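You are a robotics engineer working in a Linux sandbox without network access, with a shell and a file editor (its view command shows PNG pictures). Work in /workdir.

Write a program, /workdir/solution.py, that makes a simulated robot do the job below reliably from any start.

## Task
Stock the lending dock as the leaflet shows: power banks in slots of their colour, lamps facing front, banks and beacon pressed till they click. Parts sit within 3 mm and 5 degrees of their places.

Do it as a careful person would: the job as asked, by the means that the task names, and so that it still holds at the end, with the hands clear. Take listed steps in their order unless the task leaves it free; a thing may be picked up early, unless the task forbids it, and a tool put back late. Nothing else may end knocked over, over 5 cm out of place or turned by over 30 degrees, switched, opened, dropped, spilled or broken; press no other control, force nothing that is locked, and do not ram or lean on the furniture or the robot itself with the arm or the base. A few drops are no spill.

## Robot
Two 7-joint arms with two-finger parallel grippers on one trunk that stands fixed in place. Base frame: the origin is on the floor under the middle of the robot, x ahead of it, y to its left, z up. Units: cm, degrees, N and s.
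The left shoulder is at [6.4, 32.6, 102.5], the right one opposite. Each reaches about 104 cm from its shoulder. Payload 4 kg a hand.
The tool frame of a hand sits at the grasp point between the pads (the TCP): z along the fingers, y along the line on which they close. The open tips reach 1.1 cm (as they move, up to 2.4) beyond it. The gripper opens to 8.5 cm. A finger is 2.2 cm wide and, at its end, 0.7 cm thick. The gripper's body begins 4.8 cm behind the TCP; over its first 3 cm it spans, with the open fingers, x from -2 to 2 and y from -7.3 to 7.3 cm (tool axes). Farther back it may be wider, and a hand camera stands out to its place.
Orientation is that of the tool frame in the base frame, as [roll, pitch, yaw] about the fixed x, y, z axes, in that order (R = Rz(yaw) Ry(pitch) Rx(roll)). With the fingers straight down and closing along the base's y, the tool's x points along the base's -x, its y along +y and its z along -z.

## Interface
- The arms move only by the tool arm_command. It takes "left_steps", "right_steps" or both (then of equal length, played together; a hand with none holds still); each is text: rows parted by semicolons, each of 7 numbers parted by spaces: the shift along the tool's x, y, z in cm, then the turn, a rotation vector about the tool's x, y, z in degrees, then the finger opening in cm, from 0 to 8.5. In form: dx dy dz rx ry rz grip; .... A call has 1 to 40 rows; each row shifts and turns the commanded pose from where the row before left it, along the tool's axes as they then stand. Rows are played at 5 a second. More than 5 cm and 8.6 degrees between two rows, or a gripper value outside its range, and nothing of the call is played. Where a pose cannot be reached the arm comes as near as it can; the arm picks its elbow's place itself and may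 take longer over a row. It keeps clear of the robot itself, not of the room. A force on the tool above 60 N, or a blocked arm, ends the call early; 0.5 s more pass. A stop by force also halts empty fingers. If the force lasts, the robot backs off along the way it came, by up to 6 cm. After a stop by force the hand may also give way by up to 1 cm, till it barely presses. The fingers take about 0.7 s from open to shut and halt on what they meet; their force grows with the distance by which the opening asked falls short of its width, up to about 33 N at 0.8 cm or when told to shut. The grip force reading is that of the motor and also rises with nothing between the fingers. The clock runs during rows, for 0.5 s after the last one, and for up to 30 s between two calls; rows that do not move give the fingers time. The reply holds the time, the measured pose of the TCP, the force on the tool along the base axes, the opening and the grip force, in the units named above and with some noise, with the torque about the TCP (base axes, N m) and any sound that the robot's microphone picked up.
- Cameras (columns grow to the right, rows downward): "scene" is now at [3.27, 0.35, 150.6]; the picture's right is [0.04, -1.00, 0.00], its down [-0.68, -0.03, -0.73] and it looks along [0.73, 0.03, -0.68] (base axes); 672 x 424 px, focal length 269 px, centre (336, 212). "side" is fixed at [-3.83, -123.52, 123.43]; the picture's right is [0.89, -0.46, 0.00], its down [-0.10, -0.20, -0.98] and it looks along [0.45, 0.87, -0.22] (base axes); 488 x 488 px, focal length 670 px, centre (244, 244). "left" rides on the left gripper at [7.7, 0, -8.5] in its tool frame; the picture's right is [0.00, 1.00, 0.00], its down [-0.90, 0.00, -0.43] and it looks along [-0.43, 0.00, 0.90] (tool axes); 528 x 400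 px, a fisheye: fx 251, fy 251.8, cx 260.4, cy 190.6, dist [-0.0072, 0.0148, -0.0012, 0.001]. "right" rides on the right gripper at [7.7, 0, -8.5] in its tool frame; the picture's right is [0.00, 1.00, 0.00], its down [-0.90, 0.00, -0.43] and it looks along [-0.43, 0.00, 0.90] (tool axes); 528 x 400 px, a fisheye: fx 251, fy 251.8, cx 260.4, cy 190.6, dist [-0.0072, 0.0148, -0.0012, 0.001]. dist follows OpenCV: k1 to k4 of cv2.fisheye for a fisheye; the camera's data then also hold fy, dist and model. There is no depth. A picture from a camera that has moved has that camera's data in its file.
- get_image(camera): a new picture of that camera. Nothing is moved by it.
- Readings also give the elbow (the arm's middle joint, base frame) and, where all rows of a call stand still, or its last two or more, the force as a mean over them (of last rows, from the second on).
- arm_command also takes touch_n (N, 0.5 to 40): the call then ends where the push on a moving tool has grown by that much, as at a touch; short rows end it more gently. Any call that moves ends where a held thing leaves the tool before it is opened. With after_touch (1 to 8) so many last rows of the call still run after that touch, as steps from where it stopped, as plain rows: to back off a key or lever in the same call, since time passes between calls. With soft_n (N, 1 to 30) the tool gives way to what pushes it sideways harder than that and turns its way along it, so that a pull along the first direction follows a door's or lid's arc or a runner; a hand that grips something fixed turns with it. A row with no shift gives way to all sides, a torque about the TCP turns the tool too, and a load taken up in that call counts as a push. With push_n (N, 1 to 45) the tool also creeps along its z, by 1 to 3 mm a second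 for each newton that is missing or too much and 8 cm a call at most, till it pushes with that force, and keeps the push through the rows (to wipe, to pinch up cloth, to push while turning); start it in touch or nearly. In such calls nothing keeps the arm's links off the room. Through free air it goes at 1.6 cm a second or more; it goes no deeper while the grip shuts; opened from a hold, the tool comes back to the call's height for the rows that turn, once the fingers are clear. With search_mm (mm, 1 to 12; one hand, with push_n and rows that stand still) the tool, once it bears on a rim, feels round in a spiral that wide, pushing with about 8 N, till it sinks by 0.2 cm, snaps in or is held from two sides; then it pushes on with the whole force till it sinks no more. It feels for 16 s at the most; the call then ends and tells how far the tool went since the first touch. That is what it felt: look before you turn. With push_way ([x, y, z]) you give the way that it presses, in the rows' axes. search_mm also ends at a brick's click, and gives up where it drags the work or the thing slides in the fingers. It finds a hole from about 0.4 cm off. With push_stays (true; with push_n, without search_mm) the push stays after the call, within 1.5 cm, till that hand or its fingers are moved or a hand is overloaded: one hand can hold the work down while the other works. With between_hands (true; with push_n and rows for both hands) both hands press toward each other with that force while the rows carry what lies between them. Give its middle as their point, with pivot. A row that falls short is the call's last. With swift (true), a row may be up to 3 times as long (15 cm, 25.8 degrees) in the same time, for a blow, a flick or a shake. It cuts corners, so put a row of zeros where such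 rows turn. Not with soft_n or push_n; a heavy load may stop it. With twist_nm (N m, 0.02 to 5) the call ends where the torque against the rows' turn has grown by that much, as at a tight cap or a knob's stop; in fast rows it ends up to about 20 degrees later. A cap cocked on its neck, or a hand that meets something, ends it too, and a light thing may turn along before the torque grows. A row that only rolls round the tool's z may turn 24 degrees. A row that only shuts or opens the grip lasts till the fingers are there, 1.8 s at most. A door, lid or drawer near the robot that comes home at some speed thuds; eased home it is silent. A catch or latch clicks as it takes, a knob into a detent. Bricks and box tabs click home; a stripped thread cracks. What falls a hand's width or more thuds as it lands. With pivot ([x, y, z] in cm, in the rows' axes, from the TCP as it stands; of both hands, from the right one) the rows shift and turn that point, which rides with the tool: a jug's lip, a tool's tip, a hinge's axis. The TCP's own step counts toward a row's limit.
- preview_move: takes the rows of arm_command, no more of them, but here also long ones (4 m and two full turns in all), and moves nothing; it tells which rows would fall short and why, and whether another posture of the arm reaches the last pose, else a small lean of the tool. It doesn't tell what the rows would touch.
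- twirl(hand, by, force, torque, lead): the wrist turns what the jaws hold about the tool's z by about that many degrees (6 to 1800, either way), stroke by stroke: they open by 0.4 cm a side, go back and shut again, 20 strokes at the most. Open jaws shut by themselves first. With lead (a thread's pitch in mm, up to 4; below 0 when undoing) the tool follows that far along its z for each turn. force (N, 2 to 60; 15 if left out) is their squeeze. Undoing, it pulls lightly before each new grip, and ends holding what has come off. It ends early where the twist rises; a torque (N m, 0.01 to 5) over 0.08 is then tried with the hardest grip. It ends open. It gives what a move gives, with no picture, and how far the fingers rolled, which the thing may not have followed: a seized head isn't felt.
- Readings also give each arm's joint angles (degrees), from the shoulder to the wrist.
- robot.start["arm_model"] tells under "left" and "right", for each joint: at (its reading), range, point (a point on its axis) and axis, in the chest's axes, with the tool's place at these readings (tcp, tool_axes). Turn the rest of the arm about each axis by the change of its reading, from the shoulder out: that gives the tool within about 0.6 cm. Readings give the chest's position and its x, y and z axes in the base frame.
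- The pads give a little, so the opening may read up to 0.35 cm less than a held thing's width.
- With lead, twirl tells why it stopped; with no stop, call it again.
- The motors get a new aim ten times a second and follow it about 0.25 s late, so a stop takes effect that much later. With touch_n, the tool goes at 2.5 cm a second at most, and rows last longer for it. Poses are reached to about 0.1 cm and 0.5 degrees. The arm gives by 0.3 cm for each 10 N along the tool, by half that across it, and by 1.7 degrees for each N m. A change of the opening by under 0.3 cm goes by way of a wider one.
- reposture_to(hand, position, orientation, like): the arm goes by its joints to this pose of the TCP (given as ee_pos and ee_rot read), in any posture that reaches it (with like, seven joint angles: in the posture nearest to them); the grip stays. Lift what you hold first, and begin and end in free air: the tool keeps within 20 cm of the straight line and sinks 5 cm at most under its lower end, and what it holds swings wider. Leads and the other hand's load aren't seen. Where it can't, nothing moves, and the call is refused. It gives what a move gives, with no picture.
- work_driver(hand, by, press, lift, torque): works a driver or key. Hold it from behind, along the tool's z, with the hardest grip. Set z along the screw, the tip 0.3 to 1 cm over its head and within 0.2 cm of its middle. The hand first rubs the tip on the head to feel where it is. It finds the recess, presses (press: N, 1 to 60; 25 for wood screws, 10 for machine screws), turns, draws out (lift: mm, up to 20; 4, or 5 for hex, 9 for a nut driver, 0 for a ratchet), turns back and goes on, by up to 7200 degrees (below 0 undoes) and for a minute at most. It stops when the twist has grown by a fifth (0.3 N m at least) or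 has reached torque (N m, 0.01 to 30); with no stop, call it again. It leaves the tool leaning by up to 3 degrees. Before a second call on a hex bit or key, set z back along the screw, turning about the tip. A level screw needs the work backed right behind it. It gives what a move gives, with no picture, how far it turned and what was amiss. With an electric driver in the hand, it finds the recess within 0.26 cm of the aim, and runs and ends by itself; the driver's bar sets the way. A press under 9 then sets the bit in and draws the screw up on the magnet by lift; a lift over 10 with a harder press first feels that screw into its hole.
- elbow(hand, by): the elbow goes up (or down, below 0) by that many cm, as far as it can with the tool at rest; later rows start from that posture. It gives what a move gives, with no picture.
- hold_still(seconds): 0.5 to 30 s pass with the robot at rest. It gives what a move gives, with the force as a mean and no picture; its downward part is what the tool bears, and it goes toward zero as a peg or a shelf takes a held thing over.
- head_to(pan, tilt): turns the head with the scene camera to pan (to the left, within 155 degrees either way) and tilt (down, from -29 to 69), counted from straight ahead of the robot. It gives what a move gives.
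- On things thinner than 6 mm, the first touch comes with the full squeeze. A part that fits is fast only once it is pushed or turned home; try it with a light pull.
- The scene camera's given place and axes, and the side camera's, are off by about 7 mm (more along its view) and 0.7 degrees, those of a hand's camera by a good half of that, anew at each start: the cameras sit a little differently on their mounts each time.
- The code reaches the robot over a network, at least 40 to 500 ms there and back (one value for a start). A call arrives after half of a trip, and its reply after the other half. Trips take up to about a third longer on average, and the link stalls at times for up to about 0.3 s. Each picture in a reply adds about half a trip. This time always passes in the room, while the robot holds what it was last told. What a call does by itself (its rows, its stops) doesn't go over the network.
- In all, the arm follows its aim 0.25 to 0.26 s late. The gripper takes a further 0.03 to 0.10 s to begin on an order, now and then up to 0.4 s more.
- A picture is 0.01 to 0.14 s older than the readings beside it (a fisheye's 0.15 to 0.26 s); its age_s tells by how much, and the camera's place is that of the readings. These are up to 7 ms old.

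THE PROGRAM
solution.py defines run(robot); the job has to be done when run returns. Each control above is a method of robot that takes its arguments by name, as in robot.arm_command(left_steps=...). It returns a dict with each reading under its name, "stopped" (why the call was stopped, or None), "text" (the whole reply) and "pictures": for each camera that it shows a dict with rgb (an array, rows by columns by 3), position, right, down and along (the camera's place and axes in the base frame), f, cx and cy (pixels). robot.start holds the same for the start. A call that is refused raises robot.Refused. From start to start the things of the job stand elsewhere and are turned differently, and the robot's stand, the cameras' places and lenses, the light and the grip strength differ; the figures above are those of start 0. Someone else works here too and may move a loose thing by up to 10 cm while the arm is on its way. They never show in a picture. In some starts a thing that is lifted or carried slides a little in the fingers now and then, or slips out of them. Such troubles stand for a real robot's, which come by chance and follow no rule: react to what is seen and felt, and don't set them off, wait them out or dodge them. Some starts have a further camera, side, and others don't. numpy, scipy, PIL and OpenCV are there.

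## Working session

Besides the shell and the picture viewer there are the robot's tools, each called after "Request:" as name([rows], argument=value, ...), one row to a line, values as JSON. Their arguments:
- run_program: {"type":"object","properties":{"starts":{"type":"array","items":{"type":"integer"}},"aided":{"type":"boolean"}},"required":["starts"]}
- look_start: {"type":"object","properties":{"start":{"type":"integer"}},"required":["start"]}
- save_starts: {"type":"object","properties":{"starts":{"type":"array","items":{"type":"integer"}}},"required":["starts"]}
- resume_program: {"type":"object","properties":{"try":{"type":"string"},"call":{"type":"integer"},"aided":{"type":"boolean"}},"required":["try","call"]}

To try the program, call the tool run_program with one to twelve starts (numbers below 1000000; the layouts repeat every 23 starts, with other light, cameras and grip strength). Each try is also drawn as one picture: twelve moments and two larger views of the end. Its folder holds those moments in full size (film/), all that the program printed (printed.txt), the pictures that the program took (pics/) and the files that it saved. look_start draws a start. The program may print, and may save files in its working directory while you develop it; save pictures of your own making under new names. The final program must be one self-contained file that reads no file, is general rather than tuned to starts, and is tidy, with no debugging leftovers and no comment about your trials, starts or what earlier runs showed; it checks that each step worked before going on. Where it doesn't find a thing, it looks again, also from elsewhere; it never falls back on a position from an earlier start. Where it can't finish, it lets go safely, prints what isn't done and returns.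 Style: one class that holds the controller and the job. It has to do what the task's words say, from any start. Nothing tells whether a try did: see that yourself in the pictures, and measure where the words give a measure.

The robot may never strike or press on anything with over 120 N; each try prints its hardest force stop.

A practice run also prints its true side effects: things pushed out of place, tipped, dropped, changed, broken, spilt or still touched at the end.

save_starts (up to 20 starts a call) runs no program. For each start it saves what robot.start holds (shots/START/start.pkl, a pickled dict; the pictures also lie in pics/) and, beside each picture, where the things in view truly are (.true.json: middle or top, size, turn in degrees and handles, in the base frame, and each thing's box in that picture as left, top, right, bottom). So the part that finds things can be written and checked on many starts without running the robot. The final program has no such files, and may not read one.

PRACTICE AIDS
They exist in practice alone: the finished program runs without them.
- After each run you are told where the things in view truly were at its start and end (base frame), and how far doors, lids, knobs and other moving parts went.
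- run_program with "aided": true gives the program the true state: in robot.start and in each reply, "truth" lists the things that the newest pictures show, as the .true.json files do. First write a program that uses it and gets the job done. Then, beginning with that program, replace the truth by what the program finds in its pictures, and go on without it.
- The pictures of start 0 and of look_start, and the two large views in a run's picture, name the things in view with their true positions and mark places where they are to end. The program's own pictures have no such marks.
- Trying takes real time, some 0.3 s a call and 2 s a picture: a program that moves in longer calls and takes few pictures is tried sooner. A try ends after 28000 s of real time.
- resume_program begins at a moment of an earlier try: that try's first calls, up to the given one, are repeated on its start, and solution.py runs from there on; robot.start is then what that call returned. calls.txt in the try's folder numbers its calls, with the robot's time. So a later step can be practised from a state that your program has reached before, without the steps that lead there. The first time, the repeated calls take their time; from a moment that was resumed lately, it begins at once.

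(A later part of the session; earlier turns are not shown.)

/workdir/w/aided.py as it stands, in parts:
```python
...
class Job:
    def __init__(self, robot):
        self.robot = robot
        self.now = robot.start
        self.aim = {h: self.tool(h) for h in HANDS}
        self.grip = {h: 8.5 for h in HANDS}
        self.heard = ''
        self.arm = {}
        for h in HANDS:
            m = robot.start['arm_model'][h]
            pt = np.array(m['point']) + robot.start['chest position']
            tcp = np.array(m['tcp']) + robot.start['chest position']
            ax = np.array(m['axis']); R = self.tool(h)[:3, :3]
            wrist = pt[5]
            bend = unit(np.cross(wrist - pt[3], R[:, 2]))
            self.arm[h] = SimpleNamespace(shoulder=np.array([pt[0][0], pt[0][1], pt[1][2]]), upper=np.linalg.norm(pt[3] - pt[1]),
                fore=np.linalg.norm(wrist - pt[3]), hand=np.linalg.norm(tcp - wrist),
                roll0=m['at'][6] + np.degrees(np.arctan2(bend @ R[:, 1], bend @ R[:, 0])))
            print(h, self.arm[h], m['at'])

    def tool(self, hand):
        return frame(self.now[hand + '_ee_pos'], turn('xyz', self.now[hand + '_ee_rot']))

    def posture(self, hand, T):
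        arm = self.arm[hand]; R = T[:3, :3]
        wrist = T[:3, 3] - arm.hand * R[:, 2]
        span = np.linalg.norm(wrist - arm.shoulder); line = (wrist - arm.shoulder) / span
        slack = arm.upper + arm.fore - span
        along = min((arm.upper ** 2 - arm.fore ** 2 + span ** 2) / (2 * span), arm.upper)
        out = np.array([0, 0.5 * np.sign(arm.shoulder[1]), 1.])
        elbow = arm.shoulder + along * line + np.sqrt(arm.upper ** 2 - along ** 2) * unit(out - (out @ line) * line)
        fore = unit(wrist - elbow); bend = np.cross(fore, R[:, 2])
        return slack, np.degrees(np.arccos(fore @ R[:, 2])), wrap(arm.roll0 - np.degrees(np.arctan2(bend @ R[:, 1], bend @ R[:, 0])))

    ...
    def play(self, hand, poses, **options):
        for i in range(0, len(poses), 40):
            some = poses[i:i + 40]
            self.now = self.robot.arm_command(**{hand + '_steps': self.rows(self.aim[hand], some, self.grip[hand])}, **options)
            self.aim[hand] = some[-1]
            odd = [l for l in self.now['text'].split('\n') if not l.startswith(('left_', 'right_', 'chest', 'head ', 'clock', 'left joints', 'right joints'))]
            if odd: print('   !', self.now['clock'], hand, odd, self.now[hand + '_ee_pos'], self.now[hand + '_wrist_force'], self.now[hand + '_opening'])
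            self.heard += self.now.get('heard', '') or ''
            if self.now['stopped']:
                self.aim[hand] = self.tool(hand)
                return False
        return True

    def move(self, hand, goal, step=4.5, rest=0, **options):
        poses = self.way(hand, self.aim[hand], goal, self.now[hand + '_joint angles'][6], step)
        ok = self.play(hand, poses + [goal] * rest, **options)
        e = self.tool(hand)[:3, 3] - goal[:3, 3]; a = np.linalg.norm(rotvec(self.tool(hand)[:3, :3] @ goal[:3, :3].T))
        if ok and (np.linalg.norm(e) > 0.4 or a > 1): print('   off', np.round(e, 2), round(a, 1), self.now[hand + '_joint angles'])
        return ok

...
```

```bash
cd /workdir; cat runs/006*/printed.txt | cut -c1-260
```

```text
left namespace(shoulder=array([  5.99,  33.  , 102.48]), upper=np.float64(42.079933460023426), fore=np.float64(31.442221613620116), hand=np.float64(30.950001615508846), roll0=np.float64(271.2228986768429)) [-19.15, 21.35, -40.22, 89.01, 14.1, 74.82, 157.18]
right namespace(shoulder=array([  5.99, -33.  , 102.48]), upper=np.float64(42.07812852302249), fore=np.float64(31.43697345483499), hand=np.float64(30.950003231017604), roll0=np.float64(193.72433455708182)) [-1.88, 18.93, -39.61, 81.83, 12.02, 83.51, 142.45]
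   ! 11.6 right ['right hand out of reach, approached as far as the arm can: row 15 (row 15: joint 6, 7 at its end (1 is at the shoulder); short by 0.6 cm and 4.0 degrees)'] [44.15, -24.22, 105.59] [-0.1, -0.2, -0.4] 8.5
   off [-0.85 13.78  3.59] 106.4 [-27.2, 63.9, -121.4, 90.4, 60.2, 117.3, 175.5]
11.6 teal power bank right 3 tool z [ 0.  0. -1.] cam [-1.  0.  0.]
   ! 16.1 right ['right hand out of reach, approached as far as the arm can: row 7 (row 7: joint 6, 7 at its end (1 is at the shoulder); short by 0.2 cm and 3.0 degrees)'] [43.66, -23.87, 105.15] [0.3, -0.8, 1.0] 8.5
   ! 17.3 right ['right hand out of reach, approached as far as the arm can: row 1 (row 1: joint 6, 7 at its end (1 is at the shoulder); short by 0.4 cm and 7.0 degrees)'] [43.66, -23.86, 105.16] [-0.8, -0.1, 0.4] 8.5
   off [-10.34  -1.56  12.16] 88.3 [-26.5, 64.6, -122.1, 91.9, 60.4, 117.4, 175.6]
   off [-10.28  -1.41  12.27] 88.3 [-30.0, 68.3, -113.0, 103.0, 63.7, 105.3, 174.6]
   ! 25.1 right ['right hand out of reach, approached as far as the arm can: row 9 (row 9: joint 6, 7 at its end (1 is at the shoulder); short by 0.2 cm and 3.0 degrees)'] [43.43, -23.71, 96.3] [-0.6, 0.3, -0.6] 8.5
   ! 26.2 right ['right hand out of reach, approached as far as the arm can: row 1 (row 1: joint 6, 7 at its end (1 is at the shoulder); short by 0.3 cm and 8.0 degrees)'] [43.37, -23.72, 96.32] [0.2, -0.4, -0.3] 8.5
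   off [-17.83  -2.41  20.51] 124.4 [-24.6, 77.2, -123.0, 104.5, 68.6, 117.2, 175.2]
   ! 29.0 right ['right hand out of reach, approached as far as the arm can: row 9 (row 9: joint 6, 7 at its end (1 is at the shoulder); short by 0.1 cm and 3.0 degrees)'] [42.57, -23.46, 96.08] [0.8, 0.2, -0.9] 8.5
   ! 30.3 right ['right hand out of reach, approached as far as the arm can: row 1 (row 1: joint 6, 7 at its end (1 is at the shoulder); short by 0.3 cm and 8.0 degrees)'] [42.51, -23.4, 96.05] [-0.5, -0.1, 0.3] 8.5
   off [-26.13  -3.08  28.58] 161.7 [-24.1, 77.7, -123.9, 106.6, 68.3, 117.3, 175.4]
   ! 33.1 right ['right hand out of reach, approached as far as the arm can: row 9 (row 9: joint 6, 7 at its end (1 is at the shoulder); short by 0.1 cm and 3.0 degrees)'] [41.81, -23.01, 95.79] [-0.2, -0.6, -0.5] 8.5
   ! 34.2 right ['right hand out of reach, approached as far as the arm can: row 1 (row 1: joint 6, 7 at its end (1 is at the shoulder); short by 0.3 cm and 8.0 degrees)'] [41.71, -23.06, 95.78] [-0.2, 0.3, 0.0] 8.5
   off [-34.97  -3.51  36.47] 162.2 [-23.2, 78.0, -124.7, 108.7, 68.2, 117.5, 175.2]
   ! 35.6 right ['right hand out of reach, approached as far as the arm can: row 2 (row 2: joint 6, 7 at its end (1 is at the shoulder); short by 1.6 cm and 6.0 degrees)'] [41.12, -22.81, 95.35] [-1.1, 0.2, -0.4] 8.5
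   off [-44.16  -3.79  44.  ] 126.9 [-22.9, 78.4, -124.7, 110.1, 67.9, 117.2, 175.7]
   ! 36.9 right ['right hand out of reach, approached as far as the arm can: row 2 (row 2: joint 6, 7 at its end (1 is at the shoulder); short by 1.4 cm and 6.0 degrees)'] [40.7, -22.34, 94.83] [0.2, -0.1, -0.6] 8.5
   off [-53.6   -3.68  51.15] 92.3 [-21.9, 79.3, -125.0, 111.4, 68.3, 117.4, 175.7]
   ! 38.1 right ['right hand out of reach, approached as far as the arm can: row 1 (row 1: joint 6, 7 at its end (1 is at the shoulder); short by 0.3 cm and 1.0 degrees)'] [40.51, -21.99, 94.61] [-0.3, 1.2, 0.4] 8.5
   off [-63.1   -3.36  58.23] 57.4 [-21.4, 79.3, -124.7, 111.7, 68.3, 117.0, 175.5]
   settle 5 [ 13.49  -0.31 -10.21]
   ! 41.5 right ['right hand out of reach, approached as far as the arm can: row 3 (row 3: joint 6, 7 at its end (1 is at the shoulder); short by 1.2 cm and 0.0 degrees)'] [40.42, -21.92, 96.21] [0.0, 0.4, 0.2] 0.01
   off [-63.19  -3.29  56.33] 57.5 [-21.3, 77.3, -125.7, 110.5, 66.9, 117.4, 175.6]
   ! 43.3 right ['right hand out of reach, approached as far as the arm can: row 4 (row 4: joint 6, 7 at its end (1 is at the shoulder); short by 0.8 cm and 1.0 degrees)'] [39.77, -22.47, 96.99] [-0.3, 0.6, -0.1] 0.01
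   off [-4.39 -1.08 -5.99] 3.5 [-24.1, 69.2, -130.2, 111.4, 56.7, 116.2, 175.1]
   SLID lifted [54.0, -22.3, 80.2] 74.0 0 exp [ 49.72 -22.69  86.72] 0.01 [-24.1, 69.2, -130.2, 111.4, 56.7, 116.2, 175.1] [32. 69. 56.]
   LOST
45.6 red power bank right 3 tool z [ 0.  0. -1.] cam [ 1. -0.  0.]
   ! 48.5 right ['right hand out of reach, approached as far as the arm can: row 2 (row 2: joint 6, 7 at its end (1 is at the shoulder); short by 1.1 cm and 3.0 degrees)'] [36.23, -23.02, 100.71] [-0.1, -0.3, 0.0] 8.48
   off [-23.27   0.88   7.71] 65.9 [-23.2, 70.6, -131.0, 111.7, 57.3, 117.4, 175.2]
   off [-22.62   0.99   7.66] 65.9 [-25.0, 77.5, -121.7, 121.1, 65.7, 109.6, 175.0]
   ! 56.1 right ['right hand out of reach, approached as far as the arm can: row 8 (row 8: joint 6, 7 at its end (1 is at the shoulder); short by 0.2 cm and 3.0 degrees)'] [36.53, -22.97, 91.92] [1.0, 0.2, -0.1] 8.48
   ! 57.3 right ['right hand out of reach, approached as far as the arm can: row 1 (row 1: joint 6, 7 at its end (1 is at the shoulder); short by 0.3 cm and 8.0 degrees)'] [36.3, -22.87, 91.83] [0.9, -0.8, -0.7] 8.48
   off [-39.03   1.72  12.79] 92.8 [-20.5, 82.5, -127.2, 122.5, 65.9, 117.0, 175.2]
   ! 59.0 right ['right hand out of reach, approached as far as the arm can: row 3 (row 3: joint 6, 7 at its end (1 is at the shoulder); short by 0.3 cm and 1.0 degrees)'] [36.23, -22.89, 91.73] [-0.3, -0.2, -0.1] 8.48
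   ! 60.2 right ['right hand out of reach, approached as far as the arm can: row 1 (row 1: joint 6, 7 at its end (1 is at the shoulder); short by 0.4 cm and 8.0 degrees)'] [36.12, -22.81, 91.66] [0.1, 0.7, -0.1] 8.48
   off [-55.45   2.5   17.82] 121.2 [-20.0, 82.3, -127.0, 123.3, 66.0, 117.0, 175.5]
   ! 62.9 right ['right hand out of reach, approached as far as the arm can: row 8 (row 8: joint 6, 7 at its end (1 is at the shoulder); short by 0.1 cm and 3.0 degrees)'] [35.22, -22.74, 91.52] [0.6, -0.3, -0.1] 8.48
   ! 64.0 right ['right hand out of reach, approached as far as the arm can: row 1 (row 1: joint 6, 7 at its end (1 is at the shoulder); short by 0.4 cm and 8.0 degrees)'] [35.24, -22.61, 91.51] [0.1, -0.2, 0.1] 8.48
   off [-72.7    3.47  22.75] 147.4 [-18.8, 82.3, -127.8, 125.0, 65.1, 117.2, 175.5]
   ! 66.8 right ['right hand out of reach, approached as far as the arm can: row 9 (row 9: joint 6, 7 at its end (1 is at the shoulder); short by 0.1 cm and 3.0 degrees)'] [34.18, -22.32, 91.29] [0.5, 0.5, -0.9] 8.48
   ! 68.1 right ['right hand out of reach, approached as far as the arm can: row 1 (row 1: joint 6, 7 at its end (1 is at the shoulder); short by 0.4 cm and 8.0 degrees)'] [34.08, -22.32, 91.31] [0.3, -0.1, -0.1] 8.48
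   off [-90.84   4.66  27.53] 170.7 [-16.9, 82.0, -128.5, 127.4, 64.0, 117.2, 175.6]
   ! 70.3 right ['right hand out of reach, approached as far as the arm can: row 4 (row 4: joint 4, 7 at its end (1 is at the shoulder); short by 0.6 cm and 1.0 degrees)'] [24.41, -23.93, 87.5] [0.6, 0.3, 0.7] 8.48
   off [-118.31    4.16   28.56] 178.4 [-18.1, 70.1, -123.0, 145.0, 56.6, 94.9, 175.0]
   ! 71.5 right ['right hand out of reach, approached as far as the arm can: row 1 (row 1: joint 4, 7 at its end (1 is at the shoulder); short by 0.9 cm and 1.0 degrees)'] [24.32, -23.93, 87.54] [0.5, 0.5, -1.0] 8.48
   off [-142.96    4.13   30.77] 160.1 [-18.2, 70.2, -123.3, 145.0, 56.4, 94.8, 174.9]
   settle 5 [ 3.518e+01  3.000e-02 -3.140e+00]
   off [-143.15    4.8    30.68] 160.1 [-17.2, 68.2, -129.1, 140.4, 50.9, 98.6, 175.3]
   ! 78.0 right ['right hand out of reach, approached as far as the arm can: row 8 (row 8: joint 6, 7 at its end (1 is at the shoulder); short by 1.0 cm and 1.0 degrees)'] [27.45, -24.37, 92.1] [-0.6, 0.0, 0.6] 0.0
   ! 79.2 right ['right hand out of reach, approached as far as the arm can: row 1 (row 1: joint 6, 7 at its end (1 is at the shoulder); short by 1.9 cm and 2.0 degrees)'] [27.0, -25.18, 92.45] [0.6, 0.8, 0.2] 0.0
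   off [ 2.67 -1.25 -7.49] 5.0 [-12.9, 79.5, -140.7, 136.5, 47.1, 117.1, 175.9]
   SLID lifted [59.5, -23.9, 80.2] -106.0 0 exp [ 62.02 -22.19  85.02] 0.0 [-12.9, 79.5, -140.7, 136.5, 47.1, 117.1, 175.9] [45. 51. 35.]
   LOST
79.2 yellow power bank left 1 tool z [ 0.  0. -1.] cam [-1.  0.  0.]
   ! 81.7 right ['right hand out of reach, approached as far as the arm can: row 1 (row 1: joint 6, 7 at its end (1 is at the shoulder); short by 0.7 cm and 1.0 degrees)'] [27.01, -25.17, 92.44] [-0.1, 0.0, 0.2] 0.0
   off [-17.99  12.83  -9.56] 47.5 [-12.9, 79.5, -140.6, 136.5, 47.1, 117.1, 176.0]
   settle 1 [-0.01  0.05 -0.04]
    lifted [54.1, 28.6, 92.6] 82.0 0 exp [54.18 28.63 92.64] 5.99 [1.0, 27.7, -6.5, 85.0, 3.4, 67.4, 0.0] [ 19.  73. -19.]
   settle 5 [-0.05  0.02 -0.03]
   SLID above [60.8, 8.1, 86.5] -90.0 0 exp [60.77  7.98 86.83] 5.99 [6.2, 52.7, -43.9, 61.3, 34.4, 77.5, 135.3] [ 10.  74. 142.]
   ! 117.2 left ["stopped in row 4 (left hand): the force on the tool changed by as much as was asked; the commanded pose now lies on the row's line, as far along as the tool got"] [60.61, 8.05, 90.7] [-0.7, -0.4, -2.1] 5.99
   SEARCH
   ! 122.4 left ['the left tool went since the first touch: [-0.04, 0.0, -0.08]', 'heard: snap', 'stopped in row 2 (left hand): it sank and bears again, or is held from two sides; the commanded pose is now the measured one'] [60.58, 7.99, 85.39] [-0.6, -0.8, -
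   pressed snap [-0.6, -0.8, -0.2] [-0.06 -0.06  0.37]
   open [0.0, 0.3, 0.0] 6.69
   end [([60.7, 8.0, 80.8], -90.0, 0)] [60.7  8.  80.8]
126.0 yellow power bank right 2 tool z [ 0.  0. -1.] cam [-1.  0.  0.]
   ! 136.9 right ['right hand out of reach, approached as far as the arm can: row 2 (row 2: joint 6, 7 at its end (1 is at the shoulder); short by 0.4 cm and 2.0 degrees)'] [26.92, -25.12, 92.42] [-0.3, 0.3, 1.0] 8.53
   off [-37.88   0.38  -0.58] 149.4 [-12.8, 79.5, -140.8, 136.6, 46.9, 117.1, 176.1]
   off [-36.95   0.59  -0.58] 148.9 [-12.0, 91.7, -130.2, 144.9, 60.4, 117.5, 175.3]
   ! 144.8 right ['right hand out of reach, approached as far as the arm can: row 8 (row 8: joint 4, 6, 7 at its end (1 is at the shoulder); short by 0.1 cm and 3.0 degrees)'] [27.11, -24.29, 84.08] [0.3, 0.3, -0.5] 8.53
   ! 145.9 right ['right hand out of reach, approached as far as the arm can: row 1 (row 1: joint 4, 6, 7 at its end (1 is at the shoulder); short by 0.6 cm and 5.0 degrees)'] [26.98, -24.3, 84.19] [0.0, 0.6, -0.4] 8.53
   off [-63.68   1.61  -0.62] 132.1 [-8.6, 90.4, -130.5, 145.1, 58.4, 117.1, 175.4]
   ! 147.5 right ['right hand out of reach, approached as far as the arm can: row 3 (row 3: joint 4, 6, 7 at its end (1 is at the shoulder); short by 0.4 cm and 2.0 degrees)'] [26.79, -24.22, 84.23] [-0.8, -0.6, -0.5] 8.53
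   ! 148.7 right ['right hand out of reach, approached as far as the arm can: row 1 (row 1: joint 4, 6, 7 at its end (1 is at the shoulder); short by 0.6 cm and 5.0 degrees)'] [26.78, -24.22, 84.22] [-0.1, -0.3, 0.3] 8.53
   off [-90.36   2.53  -0.73] 54.3 [-7.7, 90.1, -130.1, 145.2, 58.1, 116.9, 175.4]
   ! 150.7 right ['right hand out of reach, approached as far as the arm can: row 5 (row 5: joint 4, 6, 7 at its end (1 is at the shoulder); short by 0.3 cm and 2.0 degrees)'] [26.52, -24.04, 84.44] [1.0, -0.1, -0.4] 8.53
   ! 151.9 right ['right hand out of reach, approached as far as the arm can: row 1 (row 1: joint 4, 6, 7 at its end (1 is at the shoulder); short by 0.6 cm and 5.0 degrees)'] [26.39, -23.98, 84.43] [-1.3, 0.8, -0.6] 8.53
   off [-117.36    3.67   -0.65] 25.0 [-6.3, 89.8, -130.5, 144.9, 57.0, 117.1, 175.8]
   ! 153.5 right ['right hand out of reach, approached as far as the arm can: row 3 (row 3: joint 4, 6, 7 at its end (1 is at the shoulder); short by 0.3 cm and 2.0 degrees)'] [26.28, -23.77, 84.56] [-0.2, -0.5, -0.5] 8.53
   ! 154.7 right ['right hand out of reach, approached as far as the arm can: row 1 (row 1: joint 4, 6, 7 at its end (1 is at the shoulder); short by 0.3 cm and 5.0 degrees)'] [26.17, -23.58, 84.58] [0.7, 0.1, -0.4] 8.53
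   off [-144.47    5.13   -0.48] 105.2 [-4.5, 89.8, -130.8, 144.8, 56.4, 117.5, 175.8]
   off [-177.22   32.68   -2.9 ] 105.4 [27.1, 73.8, -91.1, 111.2, 72.7, 90.5, 105.6]
   ! 163.5 right ['right hand out of reach, approached as far as the arm can: row 18 (row 18: joint 6, 7 at its end (1 is at the shoulder); short by 0.9 cm and 7.0 degrees)'] [22.64, 9.76, 81.99] [0.9, -0.3, 0.8] 8.53
   ! 164.8 right ['right hand out of reach, approached as far as the arm can: row 1 (row 1: joint 6, 7 at its end (1 is at the shoulder); short by 0.8 cm and 7.0 degrees)'] [22.66, 9.76, 82.01] [0.2, -0.6, -0.2] 8.53
   off [-206.06   59.5    -4.58] 150.4 [36.5, 93.8, -112.1, 96.4, 89.9, 117.4, 175.5]
   settle 5 [ 42.14 -35.26   2.39]
   off [-206.18   59.6    -4.67] 150.4 [36.4, 88.7, -111.9, 94.6, 85.2, 116.8, 175.4]
   ! 170.5 right ['right hand out of reach, approached as far as the arm can: row 4 (row 4: joint 6, 7 at its end (1 is at the shoulder); short by 0.6 cm and 1.0 degrees)'] [22.63, 9.74, 85.38] [0.4, -0.3, 0.1] 0.02
   ! 171.6 right ['right hand out of reach, approached as far as the arm can: row 1 (row 1: joint 6, 7 at its end (1 is at the shoulder); short by 2.3 cm and 2.0 degrees)'] [22.89, 9.34, 85.51] [-0.3, 0.6, 0.2] 0.02
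   ! 175.0 right ["right hand out of reach, approached as far as the arm can: row 12 (row 12: the arm would meet the robot's body; short by 1.5 cm and 2.0 degrees)"] [2.28, 2.42, 86.76] [-0.2, 0.3, -1.3] 0.02
   off [-20.38  -7.34  -7.65] 21.1 [53.1, 74.5, -101.9, 111.9, 67.0, 98.8, 161.1]
   SLID lifted [64.8, -25.5, 80.2] -106.0 0 exp [ 54.24 -15.39  84.54] 0.02 [53.1, 74.5, -101.9, 111.9, 67.0, 98.8, 161.1] [32. 48. 50.]
   LOST
175.0 teal power bank left 2 tool z [ 0.  0. -1.] cam [ 1. -0.  0.]
   off [-20.14  -7.36  -7.69] 21.1 [52.6, 73.0, -103.2, 110.9, 65.2, 99.7, 162.0]
   ! 180.2 right ['right hand out of reach, approached as far as the arm can: row 8 (row 8: joint 6, 7 at its end (1 is at the shoulder); short by 3.5 cm and 4.0 degrees)'] [15.63, -10.31, 90.78] [-0.7, -0.4, 0.8] 0.02
   off [-29.37  27.69 -11.22] 13.6 [31.0, 83.3, -130.2, 129.2, 53.3, 117.3, 175.2]
   settle 3 [-0.03  0.05  0.11]
    lifted [65.3, 27.2, 92.6] -98.0 0 exp [65.22 27.27 92.61] 5.97 [1.9, 43.2, -8.1, 57.4, 5.8, 79.7, -1.0] [  9.  83. -12.]
   settle 5 [-0.03 -0.    0.03]
    above [55.4, 0.0, 86.7] -90.0 0 exp [55.33 -0.   86.77] 5.97 [30.7, 45.2, -6.2, 64.2, 4.7, 70.7, -36.6] [ 11.  73. -46.]
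   ! 218.3 left ['heard: snap'] [55.3, -0.02, 84.97] [-5.4, 2.4, 9.9] 5.97
   off [0.01 0.03 0.64] 0.2 [30.2, 48.8, -7.2, 68.9, 6.3, 62.7, -38.2]
   pressed snap [-5.4, 2.4, 9.9] [-0.05  0.01  0.04]
   open [0.2, -0.2, 0.5] 6.72
   end [([55.3, 0.0, 80.8], -90.0, 0)] [55.3  0.  80.8]
222.9 red power bank left 2 tool z [ 0.  0. -1.] cam [ 1. -0.  0.]
   settle 0 [ 0.01 -0.08  0.15]
    lifted [59.7, 27.9, 92.8] -98.0 0 exp [59.72 27.82 92.83] 5.98 [0.5, 35.0, -8.6, 72.3, 5.0, 73.0, -0.8] [ 14.  77. -15.]
   settle 1 [ 0.04 -0.   -0.04]
    above [55.3, 8.1, 86.8] -90.0 0 exp [55.27  7.99 86.84] 5.98 [21.9, 39.6, -8.6, 75.4, 5.7, 65.1, -30.8] [ 15.  68. -43.]
   ! 252.5 left ['heard: snap'] [55.29, 8.02, 84.93] [-4.7, -0.4, 10.6] 5.98
   off [-0.04 -0.04  0.63] 0.1 [22.3, 43.9, -7.9, 79.4, 6.3, 57.1, -31.1]
   pressed snap [-4.7, -0.4, 10.6] [-0.   -0.05  0.03]
   open [-0.3, 0.4, -0.3] 6.75
   end [([55.3, 8.0, 80.8], -90.0, 0)] [55.3  8.  80.8]
257.1 ready beacon right 4 tool z [ 0.  0. -1.] cam [ 1. -0.  0.]
   ! 264.8 right ['right hand out of reach, approached as far as the arm can: row 8 (row 8: joint 6, 7 at its end (1 is at the shoulder); short by 0.2 cm and 3.0 degrees)'] [15.06, -10.75, 90.39] [-0.1, 0.5, -0.2] 8.53
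   ! 266.0 right ['right hand out of reach, approached as far as the arm can: row 1 (row 1: joint 6, 7 at its end (1 is at the shoulder); short by 0.3 cm and 7.0 degrees)'] [14.98, -10.76, 90.27] [0.2, -0.1, -0.7] 8.53
   off [-33.32   9.84  -2.73] 8.0 [33.0, 83.9, -130.8, 130.9, 52.7, 117.5, 175.6]
   ! 272.9 right ['right hand out of reach, approached as far as the arm can: row 10 (row 10: joint 6, 7 at its end (1 is at the shoulder); short by 0.5 cm and 0.0 degrees)'] [15.26, -11.51, 77.9] [-0.2, -0.3, -0.2] 8.53
   off [-33.04   9.09  -2.2 ] 8.2 [31.7, 100.8, -116.1, 141.7, 72.3, 117.5, 175.4]
   ! 275.3 right ['right hand out of reach, approached as far as the arm can: row 7 (row 7: joint 4, 6, 7 at its end (1 is at the shoulder); short by 0.3 cm and 2.0 degrees)'] [14.93, -12.01, 78.02] [0.1, -0.3, -1.0] 8.53
   ! 276.4 right ['right hand out of reach, approached as far as the arm can: row 1 (row 1: joint 4, 6, 7 at its end (1 is at the shoulder); short by 0.5 cm and 7.0 degrees)'] [14.84, -12.01, 78.03] [-0.2, 0.6, -0.2] 8.53
   off [-56.59  14.95  -3.61] 15.5 [33.1, 99.8, -116.4, 143.7, 71.4, 116.8, 175.8]
   ! 279.0 right ['right hand out of reach, approached as far as the arm can: row 8 (row 8: joint 4, 6, 7 at its end (1 is at the shoulder); short by 0.3 cm and 3.0 degrees)'] [14.43, -12.38, 78.13] [-0.3, -0.3, 0.1] 8.53
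   ! 280.2 right ['right hand out of reach, approached as far as the arm can: row 1 (row 1: joint 4, 6, 7 at its end (1 is at the shoulder); short by 0.4 cm and 7.0 degrees)'] [14.34, -12.37, 78.25] [0.6, -0.7, 0.4] 8.53
   off [-80.51  20.61  -4.84] 24.9 [35.4, 99.0, -116.8, 145.0, 70.0, 116.8, 175.5]
   ! 282.6 right ['right hand out of reach, approached as far as the arm can: row 7 (row 7: joint 4, 6, 7 at its end (1 is at the shoulder); short by 0.3 cm and 3.0 degrees)'] [13.94, -12.37, 78.51] [-0.5, 0.0, 0.8] 8.53
   ! 283.7 right ['right hand out of reach, approached as far as the arm can: row 1 (row 1: joint 4, 6, 7 at its end (1 is at the shoulder); short by 0.5 cm and 7.0 degrees)'] [13.85, -12.36, 78.5] [0.1, 0.1, -0.7] 8.53
   off [-104.77   26.38   -5.88] 35.1 [37.8, 99.0, -117.7, 145.1, 68.8, 117.6, 175.3]
   ! 286.1 right ['right hand out of reach, approached as far as the arm can: row 7 (row 7: joint 4, 6, 7 at its end (1 is at the shoulder); short by 0.3 cm and 3.0 degrees)'] [13.43, -12.41, 78.76] [-1.0, -0.8, -0.4] 8.53
   ! 287.3 right ['right hand out of reach, approached as far as the arm can: row 1 (row 1: joint 4, 6, 7 at its end (1 is at the shoulder); short by 0.4 cm and 7.0 degrees)'] [13.17, -12.37, 78.89] [-0.9, 0.1, -0.1] 8.53
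   off [-129.57   32.14   -6.61] 46.5 [39.9, 97.6, -117.6, 145.2, 67.6, 116.8, 175.2]
   ! 289.4 right ['right hand out of reach, approached as far as the arm can: row 6 (row 6: joint 4, 6, 7 at its end (1 is at the shoulder); short by 0.3 cm and 2.0 degrees)'] [12.8, -12.37, 79.1] [-0.2, -0.3, -0.7] 8.53
   ! 290.6 right ['right hand out of reach, approached as far as the arm can: row 1 (row 1: joint 4, 6, 7 at its end (1 is at the shoulder); short by 0.5 cm and 7.0 degrees)'] [12.6, -12.35, 79.2] [-0.5, -0.1, -0.2] 8.53
   off [-154.73   37.92   -7.15] 59.0 [41.7, 97.2, -118.2, 145.1, 66.5, 116.8, 175.4]
   ! 293.3 right ['right hand out of reach, approached as far as the arm can: row 8 (row 8: joint 4, 6, 7 at its end (1 is at the shoulder); short by 0.3 cm and 3.0 degrees)'] [12.15, -12.35, 79.37] [-0.5, 0.5, -0.1] 8.53
   ! 294.4 right ['right hand out of reach, approached as far as the arm can: row 1 (row 1: joint 4, 6, 7 at its end (1 is at the shoulder); short by 0.3 cm and 7.0 degrees)'] [11.95, -12.39, 79.46] [1.0, 1.2, 0.4] 8.53
   off [-180.37   43.65   -7.52] 72.9 [43.8, 97.0, -118.8, 145.1, 65.5, 117.0, 175.5]
   settle 5 [36.35 -8.21  0.64]
   off [-181.76   43.61   -7.78] 72.9 [45.6, 89.1, -120.7, 143.1, 59.9, 112.0, 174.1]
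   ! 300.4 right ['right hand out of reach, approached as far as the arm can: row 6 (row 6: joint 4, 7 at its end (1 is at the shoulder); short by 0.8 cm and 0.0 degrees)'] [9.82, -13.48, 82.45] [0.4, 0.3, -0.2] 0.0
   ! 301.5 right ['right hand out of reach, approached as far as the arm can: row 1 (row 1: joint 4, 7 at its end (1 is at the shoulder); short by 2.7 cm and 1.0 degrees)'] [9.59, -13.5, 82.42] [-0.5, -0.4, -0.6] 0.0
   off [-12.15   0.35  -8.85] 4.4 [66.1, 79.7, -106.3, 138.8, 64.8, 97.2, 165.2]
   SLID lifted [48.3, -20.6, 78.5] -106.0 0 exp [ 36.66 -17.6   81.74] 0.0 [66.1, 79.7, -106.3, 138.8, 64.8, 97.2, 165.2] [47. 26. 12.]
   LOST
305.1 dock sign left 13 tool z [ 0.   -0.17 -0.98] cam [-0.   -0.98  0.17]
   off [-12.34   0.53  -8.81] 4.7 [64.3, 73.5, -113.2, 134.1, 56.1, 98.9, 169.2]
   ! 311.1 right ['right hand out of reach, approached as far as the arm can: row 11 (row 11: joint 6, 7 at its end (1 is at the shoulder); short by 0.6 cm and 4.0 degrees)'] [2.06, -13.29, 87.67] [0.4, 0.4, 0.3] 0.0
   ! 312.4 right ['right hand out of reach, approached as far as the arm can: row 1 (row 1: joint 6, 7 at its end (1 is at the shoulder); short by 0.8 cm and 8.0 degrees)'] [2.06, -13.28, 87.68] [0.4, 0.2, 0.3] 0.0
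   off [-42.94  24.72 -14.32] 37.4 [71.7, 87.5, -132.0, 137.6, 47.5, 117.4, 175.3]
   settle 3 [ 0.06  0.03 -0.02]
    lifted [71.4, 26.2, 92.1] -98.0 0 exp [71.48 26.25 92.09] 0.62 [-4.7, 57.4, -24.0, 32.4, 10.0, 92.4, 89.9] [ 3. 93. 89.]
   settle 5 [0.01 0.   0.05]
    above [66.4, 2.0, 86.3] -90.0 0 exp [66.5   2.   86.35] 0.62 [16.2, 56.8, -21.0, 44.1, 9.1, 76.1, 60.8] [ 5. 77. 59.]
   off [0.13 0.05 0.8 ] 0.3 [15.8, 57.5, -20.9, 46.8, 9.3, 72.6, 60.9]
   pressed  [-0.8, 0.0, 9.6] [0.01 0.01 0.2 ]
   open [-0.3, 0.4, -0.2] 1.25
   end [([66.5, 2.0, 84.2], -90.0, 0)] [66.5  2.  84. ]
```

```bash
cd /workdir; python3 - <<'EOF'
s=open('w/aided.py').read()
s=s.replace("""                roll0=m['at'][6] + np.degrees(np.arctan2(bend @ R[:, 1], bend @ R[:, 0])))
            print(h, self.arm[h], m['at'])""","""                sense=np.sign(ax[6] @ R[:, 2]))
            bend = ax[5] * np.sign(ax[5] @ bend)
            self.arm[h].roll0 = self.arm[h].sense * m['at'][6] + np.degrees(np.arctan2(bend @ R[:, 1], bend @ R[:, 0]))""")
s=s.replace("self.now[hand + '_joint angles'][6], step","self.arm[hand].sense * self.now[hand + '_joint angles'][6], step")
s=s.replace("0.5 * np.sign(arm.shoulder[1])","0.2 * np.sign(arm.shoulder[1])")
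s=s.replace("""            if self.now['stopped']:
""","""            if 'out of reach' in self.now['text']: print(self.now['stopped'], self.now[hand + '_joint angles']); raise RuntimeError('reach')
            if self.now['stopped']:
""")
s=s.replace("print('   !', self.now['clock'], hand, odd,","print('   !', self.now['clock'], hand, [o[:70] for o in odd],")
open('w/aided.py','w').write(s)
EOF
cp w/aided.py solution.py; python3 -c "
import pickle,numpy as np,sys
sys.path.insert(0,'w')
import aided
from types import SimpleNamespace as S
for s in range(23):
    d=pickle.load(open(f'shots/{s}/start.pkl','rb'))
    j=aided.Job(S(start=d))
    print(s,[(d[h+'_joint angles'],float(round(j.arm[h].roll0)),float(round(j.posture(h,j.tool(h))[2]*j.arm[h].sense))) for h in aided.HANDS])
"
```

```text
0 [([133.1, -44.5, 74.9, 85.1, 44.2, 103.9, 129.4], 270.0, 164.0), ([-27.2, 4.8, 13.0, 92.8, -1.1, 82.5, -139.7], 270.0, -153.0)]
1 [([11.7, 20.1, -26.8, 74.1, 8.9, 87.8, 142.6], 270.0, 142.0), ([-23.2, 31.4, -53.8, 80.8, 25.2, 80.3, 149.3], -90.0, 161.0)]
2 [([-49.7, 23.6, -0.9, 80.3, 0.4, 76.1, -131.2], -90.0, -138.0), ([-19.8, 32.3, -58.0, 83.4, 27.4, 79.4, 140.8], -90.0, 155.0)]
3 [([-19.2, 21.3, -40.2, 89.0, 14.1, 74.8, 157.2], 270.0, 159.0), ([-1.9, 18.9, -39.6, 81.8, 12.0, 83.5, 142.4], -90.0, 144.0)]
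4 [([32.1, 30.0, 56.7, 83.3, -25.1, 80.1, -154.7], -90.0, 172.0), ([22.1, 23.2, -17.7, 71.4, 6.9, 86.4, 141.1], -90.0, 139.0)]
5 [([-5.5, 29.1, -40.0, 76.9, 18.4, 80.5, 146.2], 270.0, 153.0), ([-43.8, 38.8, -86.2, 92.4, 38.8, 85.8, 135.2], -90.0, 163.0)]
6 [([-4.9, 30.6, -42.0, 75.5, 20.1, 81.3, 144.0], 270.0, 152.0), ([-44.7, 30.1, -80.1, 86.0, 29.7, 88.5, 145.3], -90.0, 164.0)]
7 [([-27.4, 32.4, -69.1, 79.9, 30.1, 87.6, 140.4], 270.0, 157.0), ([-22.7, 31.5, -60.4, 83.5, 27.4, 80.8, 141.6], -90.0, 156.0)]
8 [([-38.1, 33.1, -76.1, 88.4, 32.2, 83.8, 140.7], 270.0, 161.0), ([-21.7, 31.1, -59.2, 82.7, 26.7, 81.2, 142.2], -90.0, 156.0)]
9 [([4.6, 17.8, -30.0, 83.7, 8.9, 80.8, 145.2], 270.0, 144.0), ([-30.5, 33.1, -69.6, 85.9, 31.1, 82.5, 139.9], -90.0, 158.0)]
10 [([0.0, 18.4, -36.8, 81.6, 11.0, 83.6, 143.4], 270.0, 144.0), ([-21.4, 28.2, -54.1, 84.3, 22.9, 79.1, 146.3], -90.0, 157.0)]
11 [([12.7, 24.5, -29.0, 81.8, 11.9, 76.8, 137.8], 270.0, 140.0), ([-31.0, 33.0, -69.9, 86.2, 31.1, 82.4, 140.0], -90.0, 158.0)]
12 [([-5.6, 20.2, -24.6, 85.3, 8.5, 76.3, 160.3], 270.0, 158.0), ([-21.1, 19.3, -59.7, 86.2, 16.6, 84.0, 141.1], -90.0, 147.0)]
13 [([-24.3, 36.0, -69.2, 81.9, 33.5, 84.7, 136.0], 270.0, 156.0), ([-25.6, 28.3, -59.5, 83.2, 24.4, 82.2, 145.8], -90.0, 158.0)]
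14 [([8.7, 15.5, -22.3, 82.8, 5.9, 82.8, 148.9], 270.0, 145.0), ([-46.0, 36.9, -87.2, 90.8, 36.9, 87.7, 137.7], -90.0, 164.0)]
15 [([17.6, 22.1, -20.7, 78.3, 7.7, 81.0, 141.9], 270.0, 140.0), ([37.3, 26.9, 62.6, 93.0, -24.5, 75.2, -150.8], 270.0, 173.0)]
16 [([-15.7, 30.0, -50.7, 82.8, 23.3, 78.1, 144.0], 270.0, 155.0), ([-21.1, 29.4, -56.2, 82.5, 24.4, 81.0, 144.5], -90.0, 156.0)]
17 [([50.0, 13.8, 62.3, 85.4, -12.2, 88.0, -168.0], -90.0, 165.0), ([5.1, 19.5, -32.6, 80.2, 10.4, 83.3, 142.6], -90.0, 143.0)]
18 [([-44.5, 33.5, -81.9, 90.1, 33.3, 85.3, 141.2], 270.0, 163.0), ([17.7, 22.3, -21.7, 75.3, 8.1, 83.9, 141.2], -90.0, 140.0)]
19 [([-42.9, 26.0, -72.1, 86.9, 24.8, 85.0, 150.4], 270.0, 164.0), ([-10.4, 30.7, -46.5, 80.2, 22.2, 78.5, 143.5], -90.0, 153.0)]
20 [([-17.2, 24.1, 30.7, 76.7, -12.1, 82.4, -132.7], -90.0, -152.0), ([-42.5, 32.1, -81.3, 84.9, 31.7, 89.6, 142.5], -90.0, 163.0)]
21 [([11.9, 21.9, -27.9, 78.1, 10.1, 82.5, 140.6], 270.0, 141.0), ([-53.0, 4.6, -2.0, 91.4, 0.2, 84.0, -129.0], 270.0, -139.0)]
22 [([-8.3, 22.1, -32.2, 81.0, 11.7, 80.3, 156.1], 270.0, 157.0), ([-14.3, 30.7, -49.5, 83.5, 23.5, 76.5, 143.4], -90.0, 154.0)]
```

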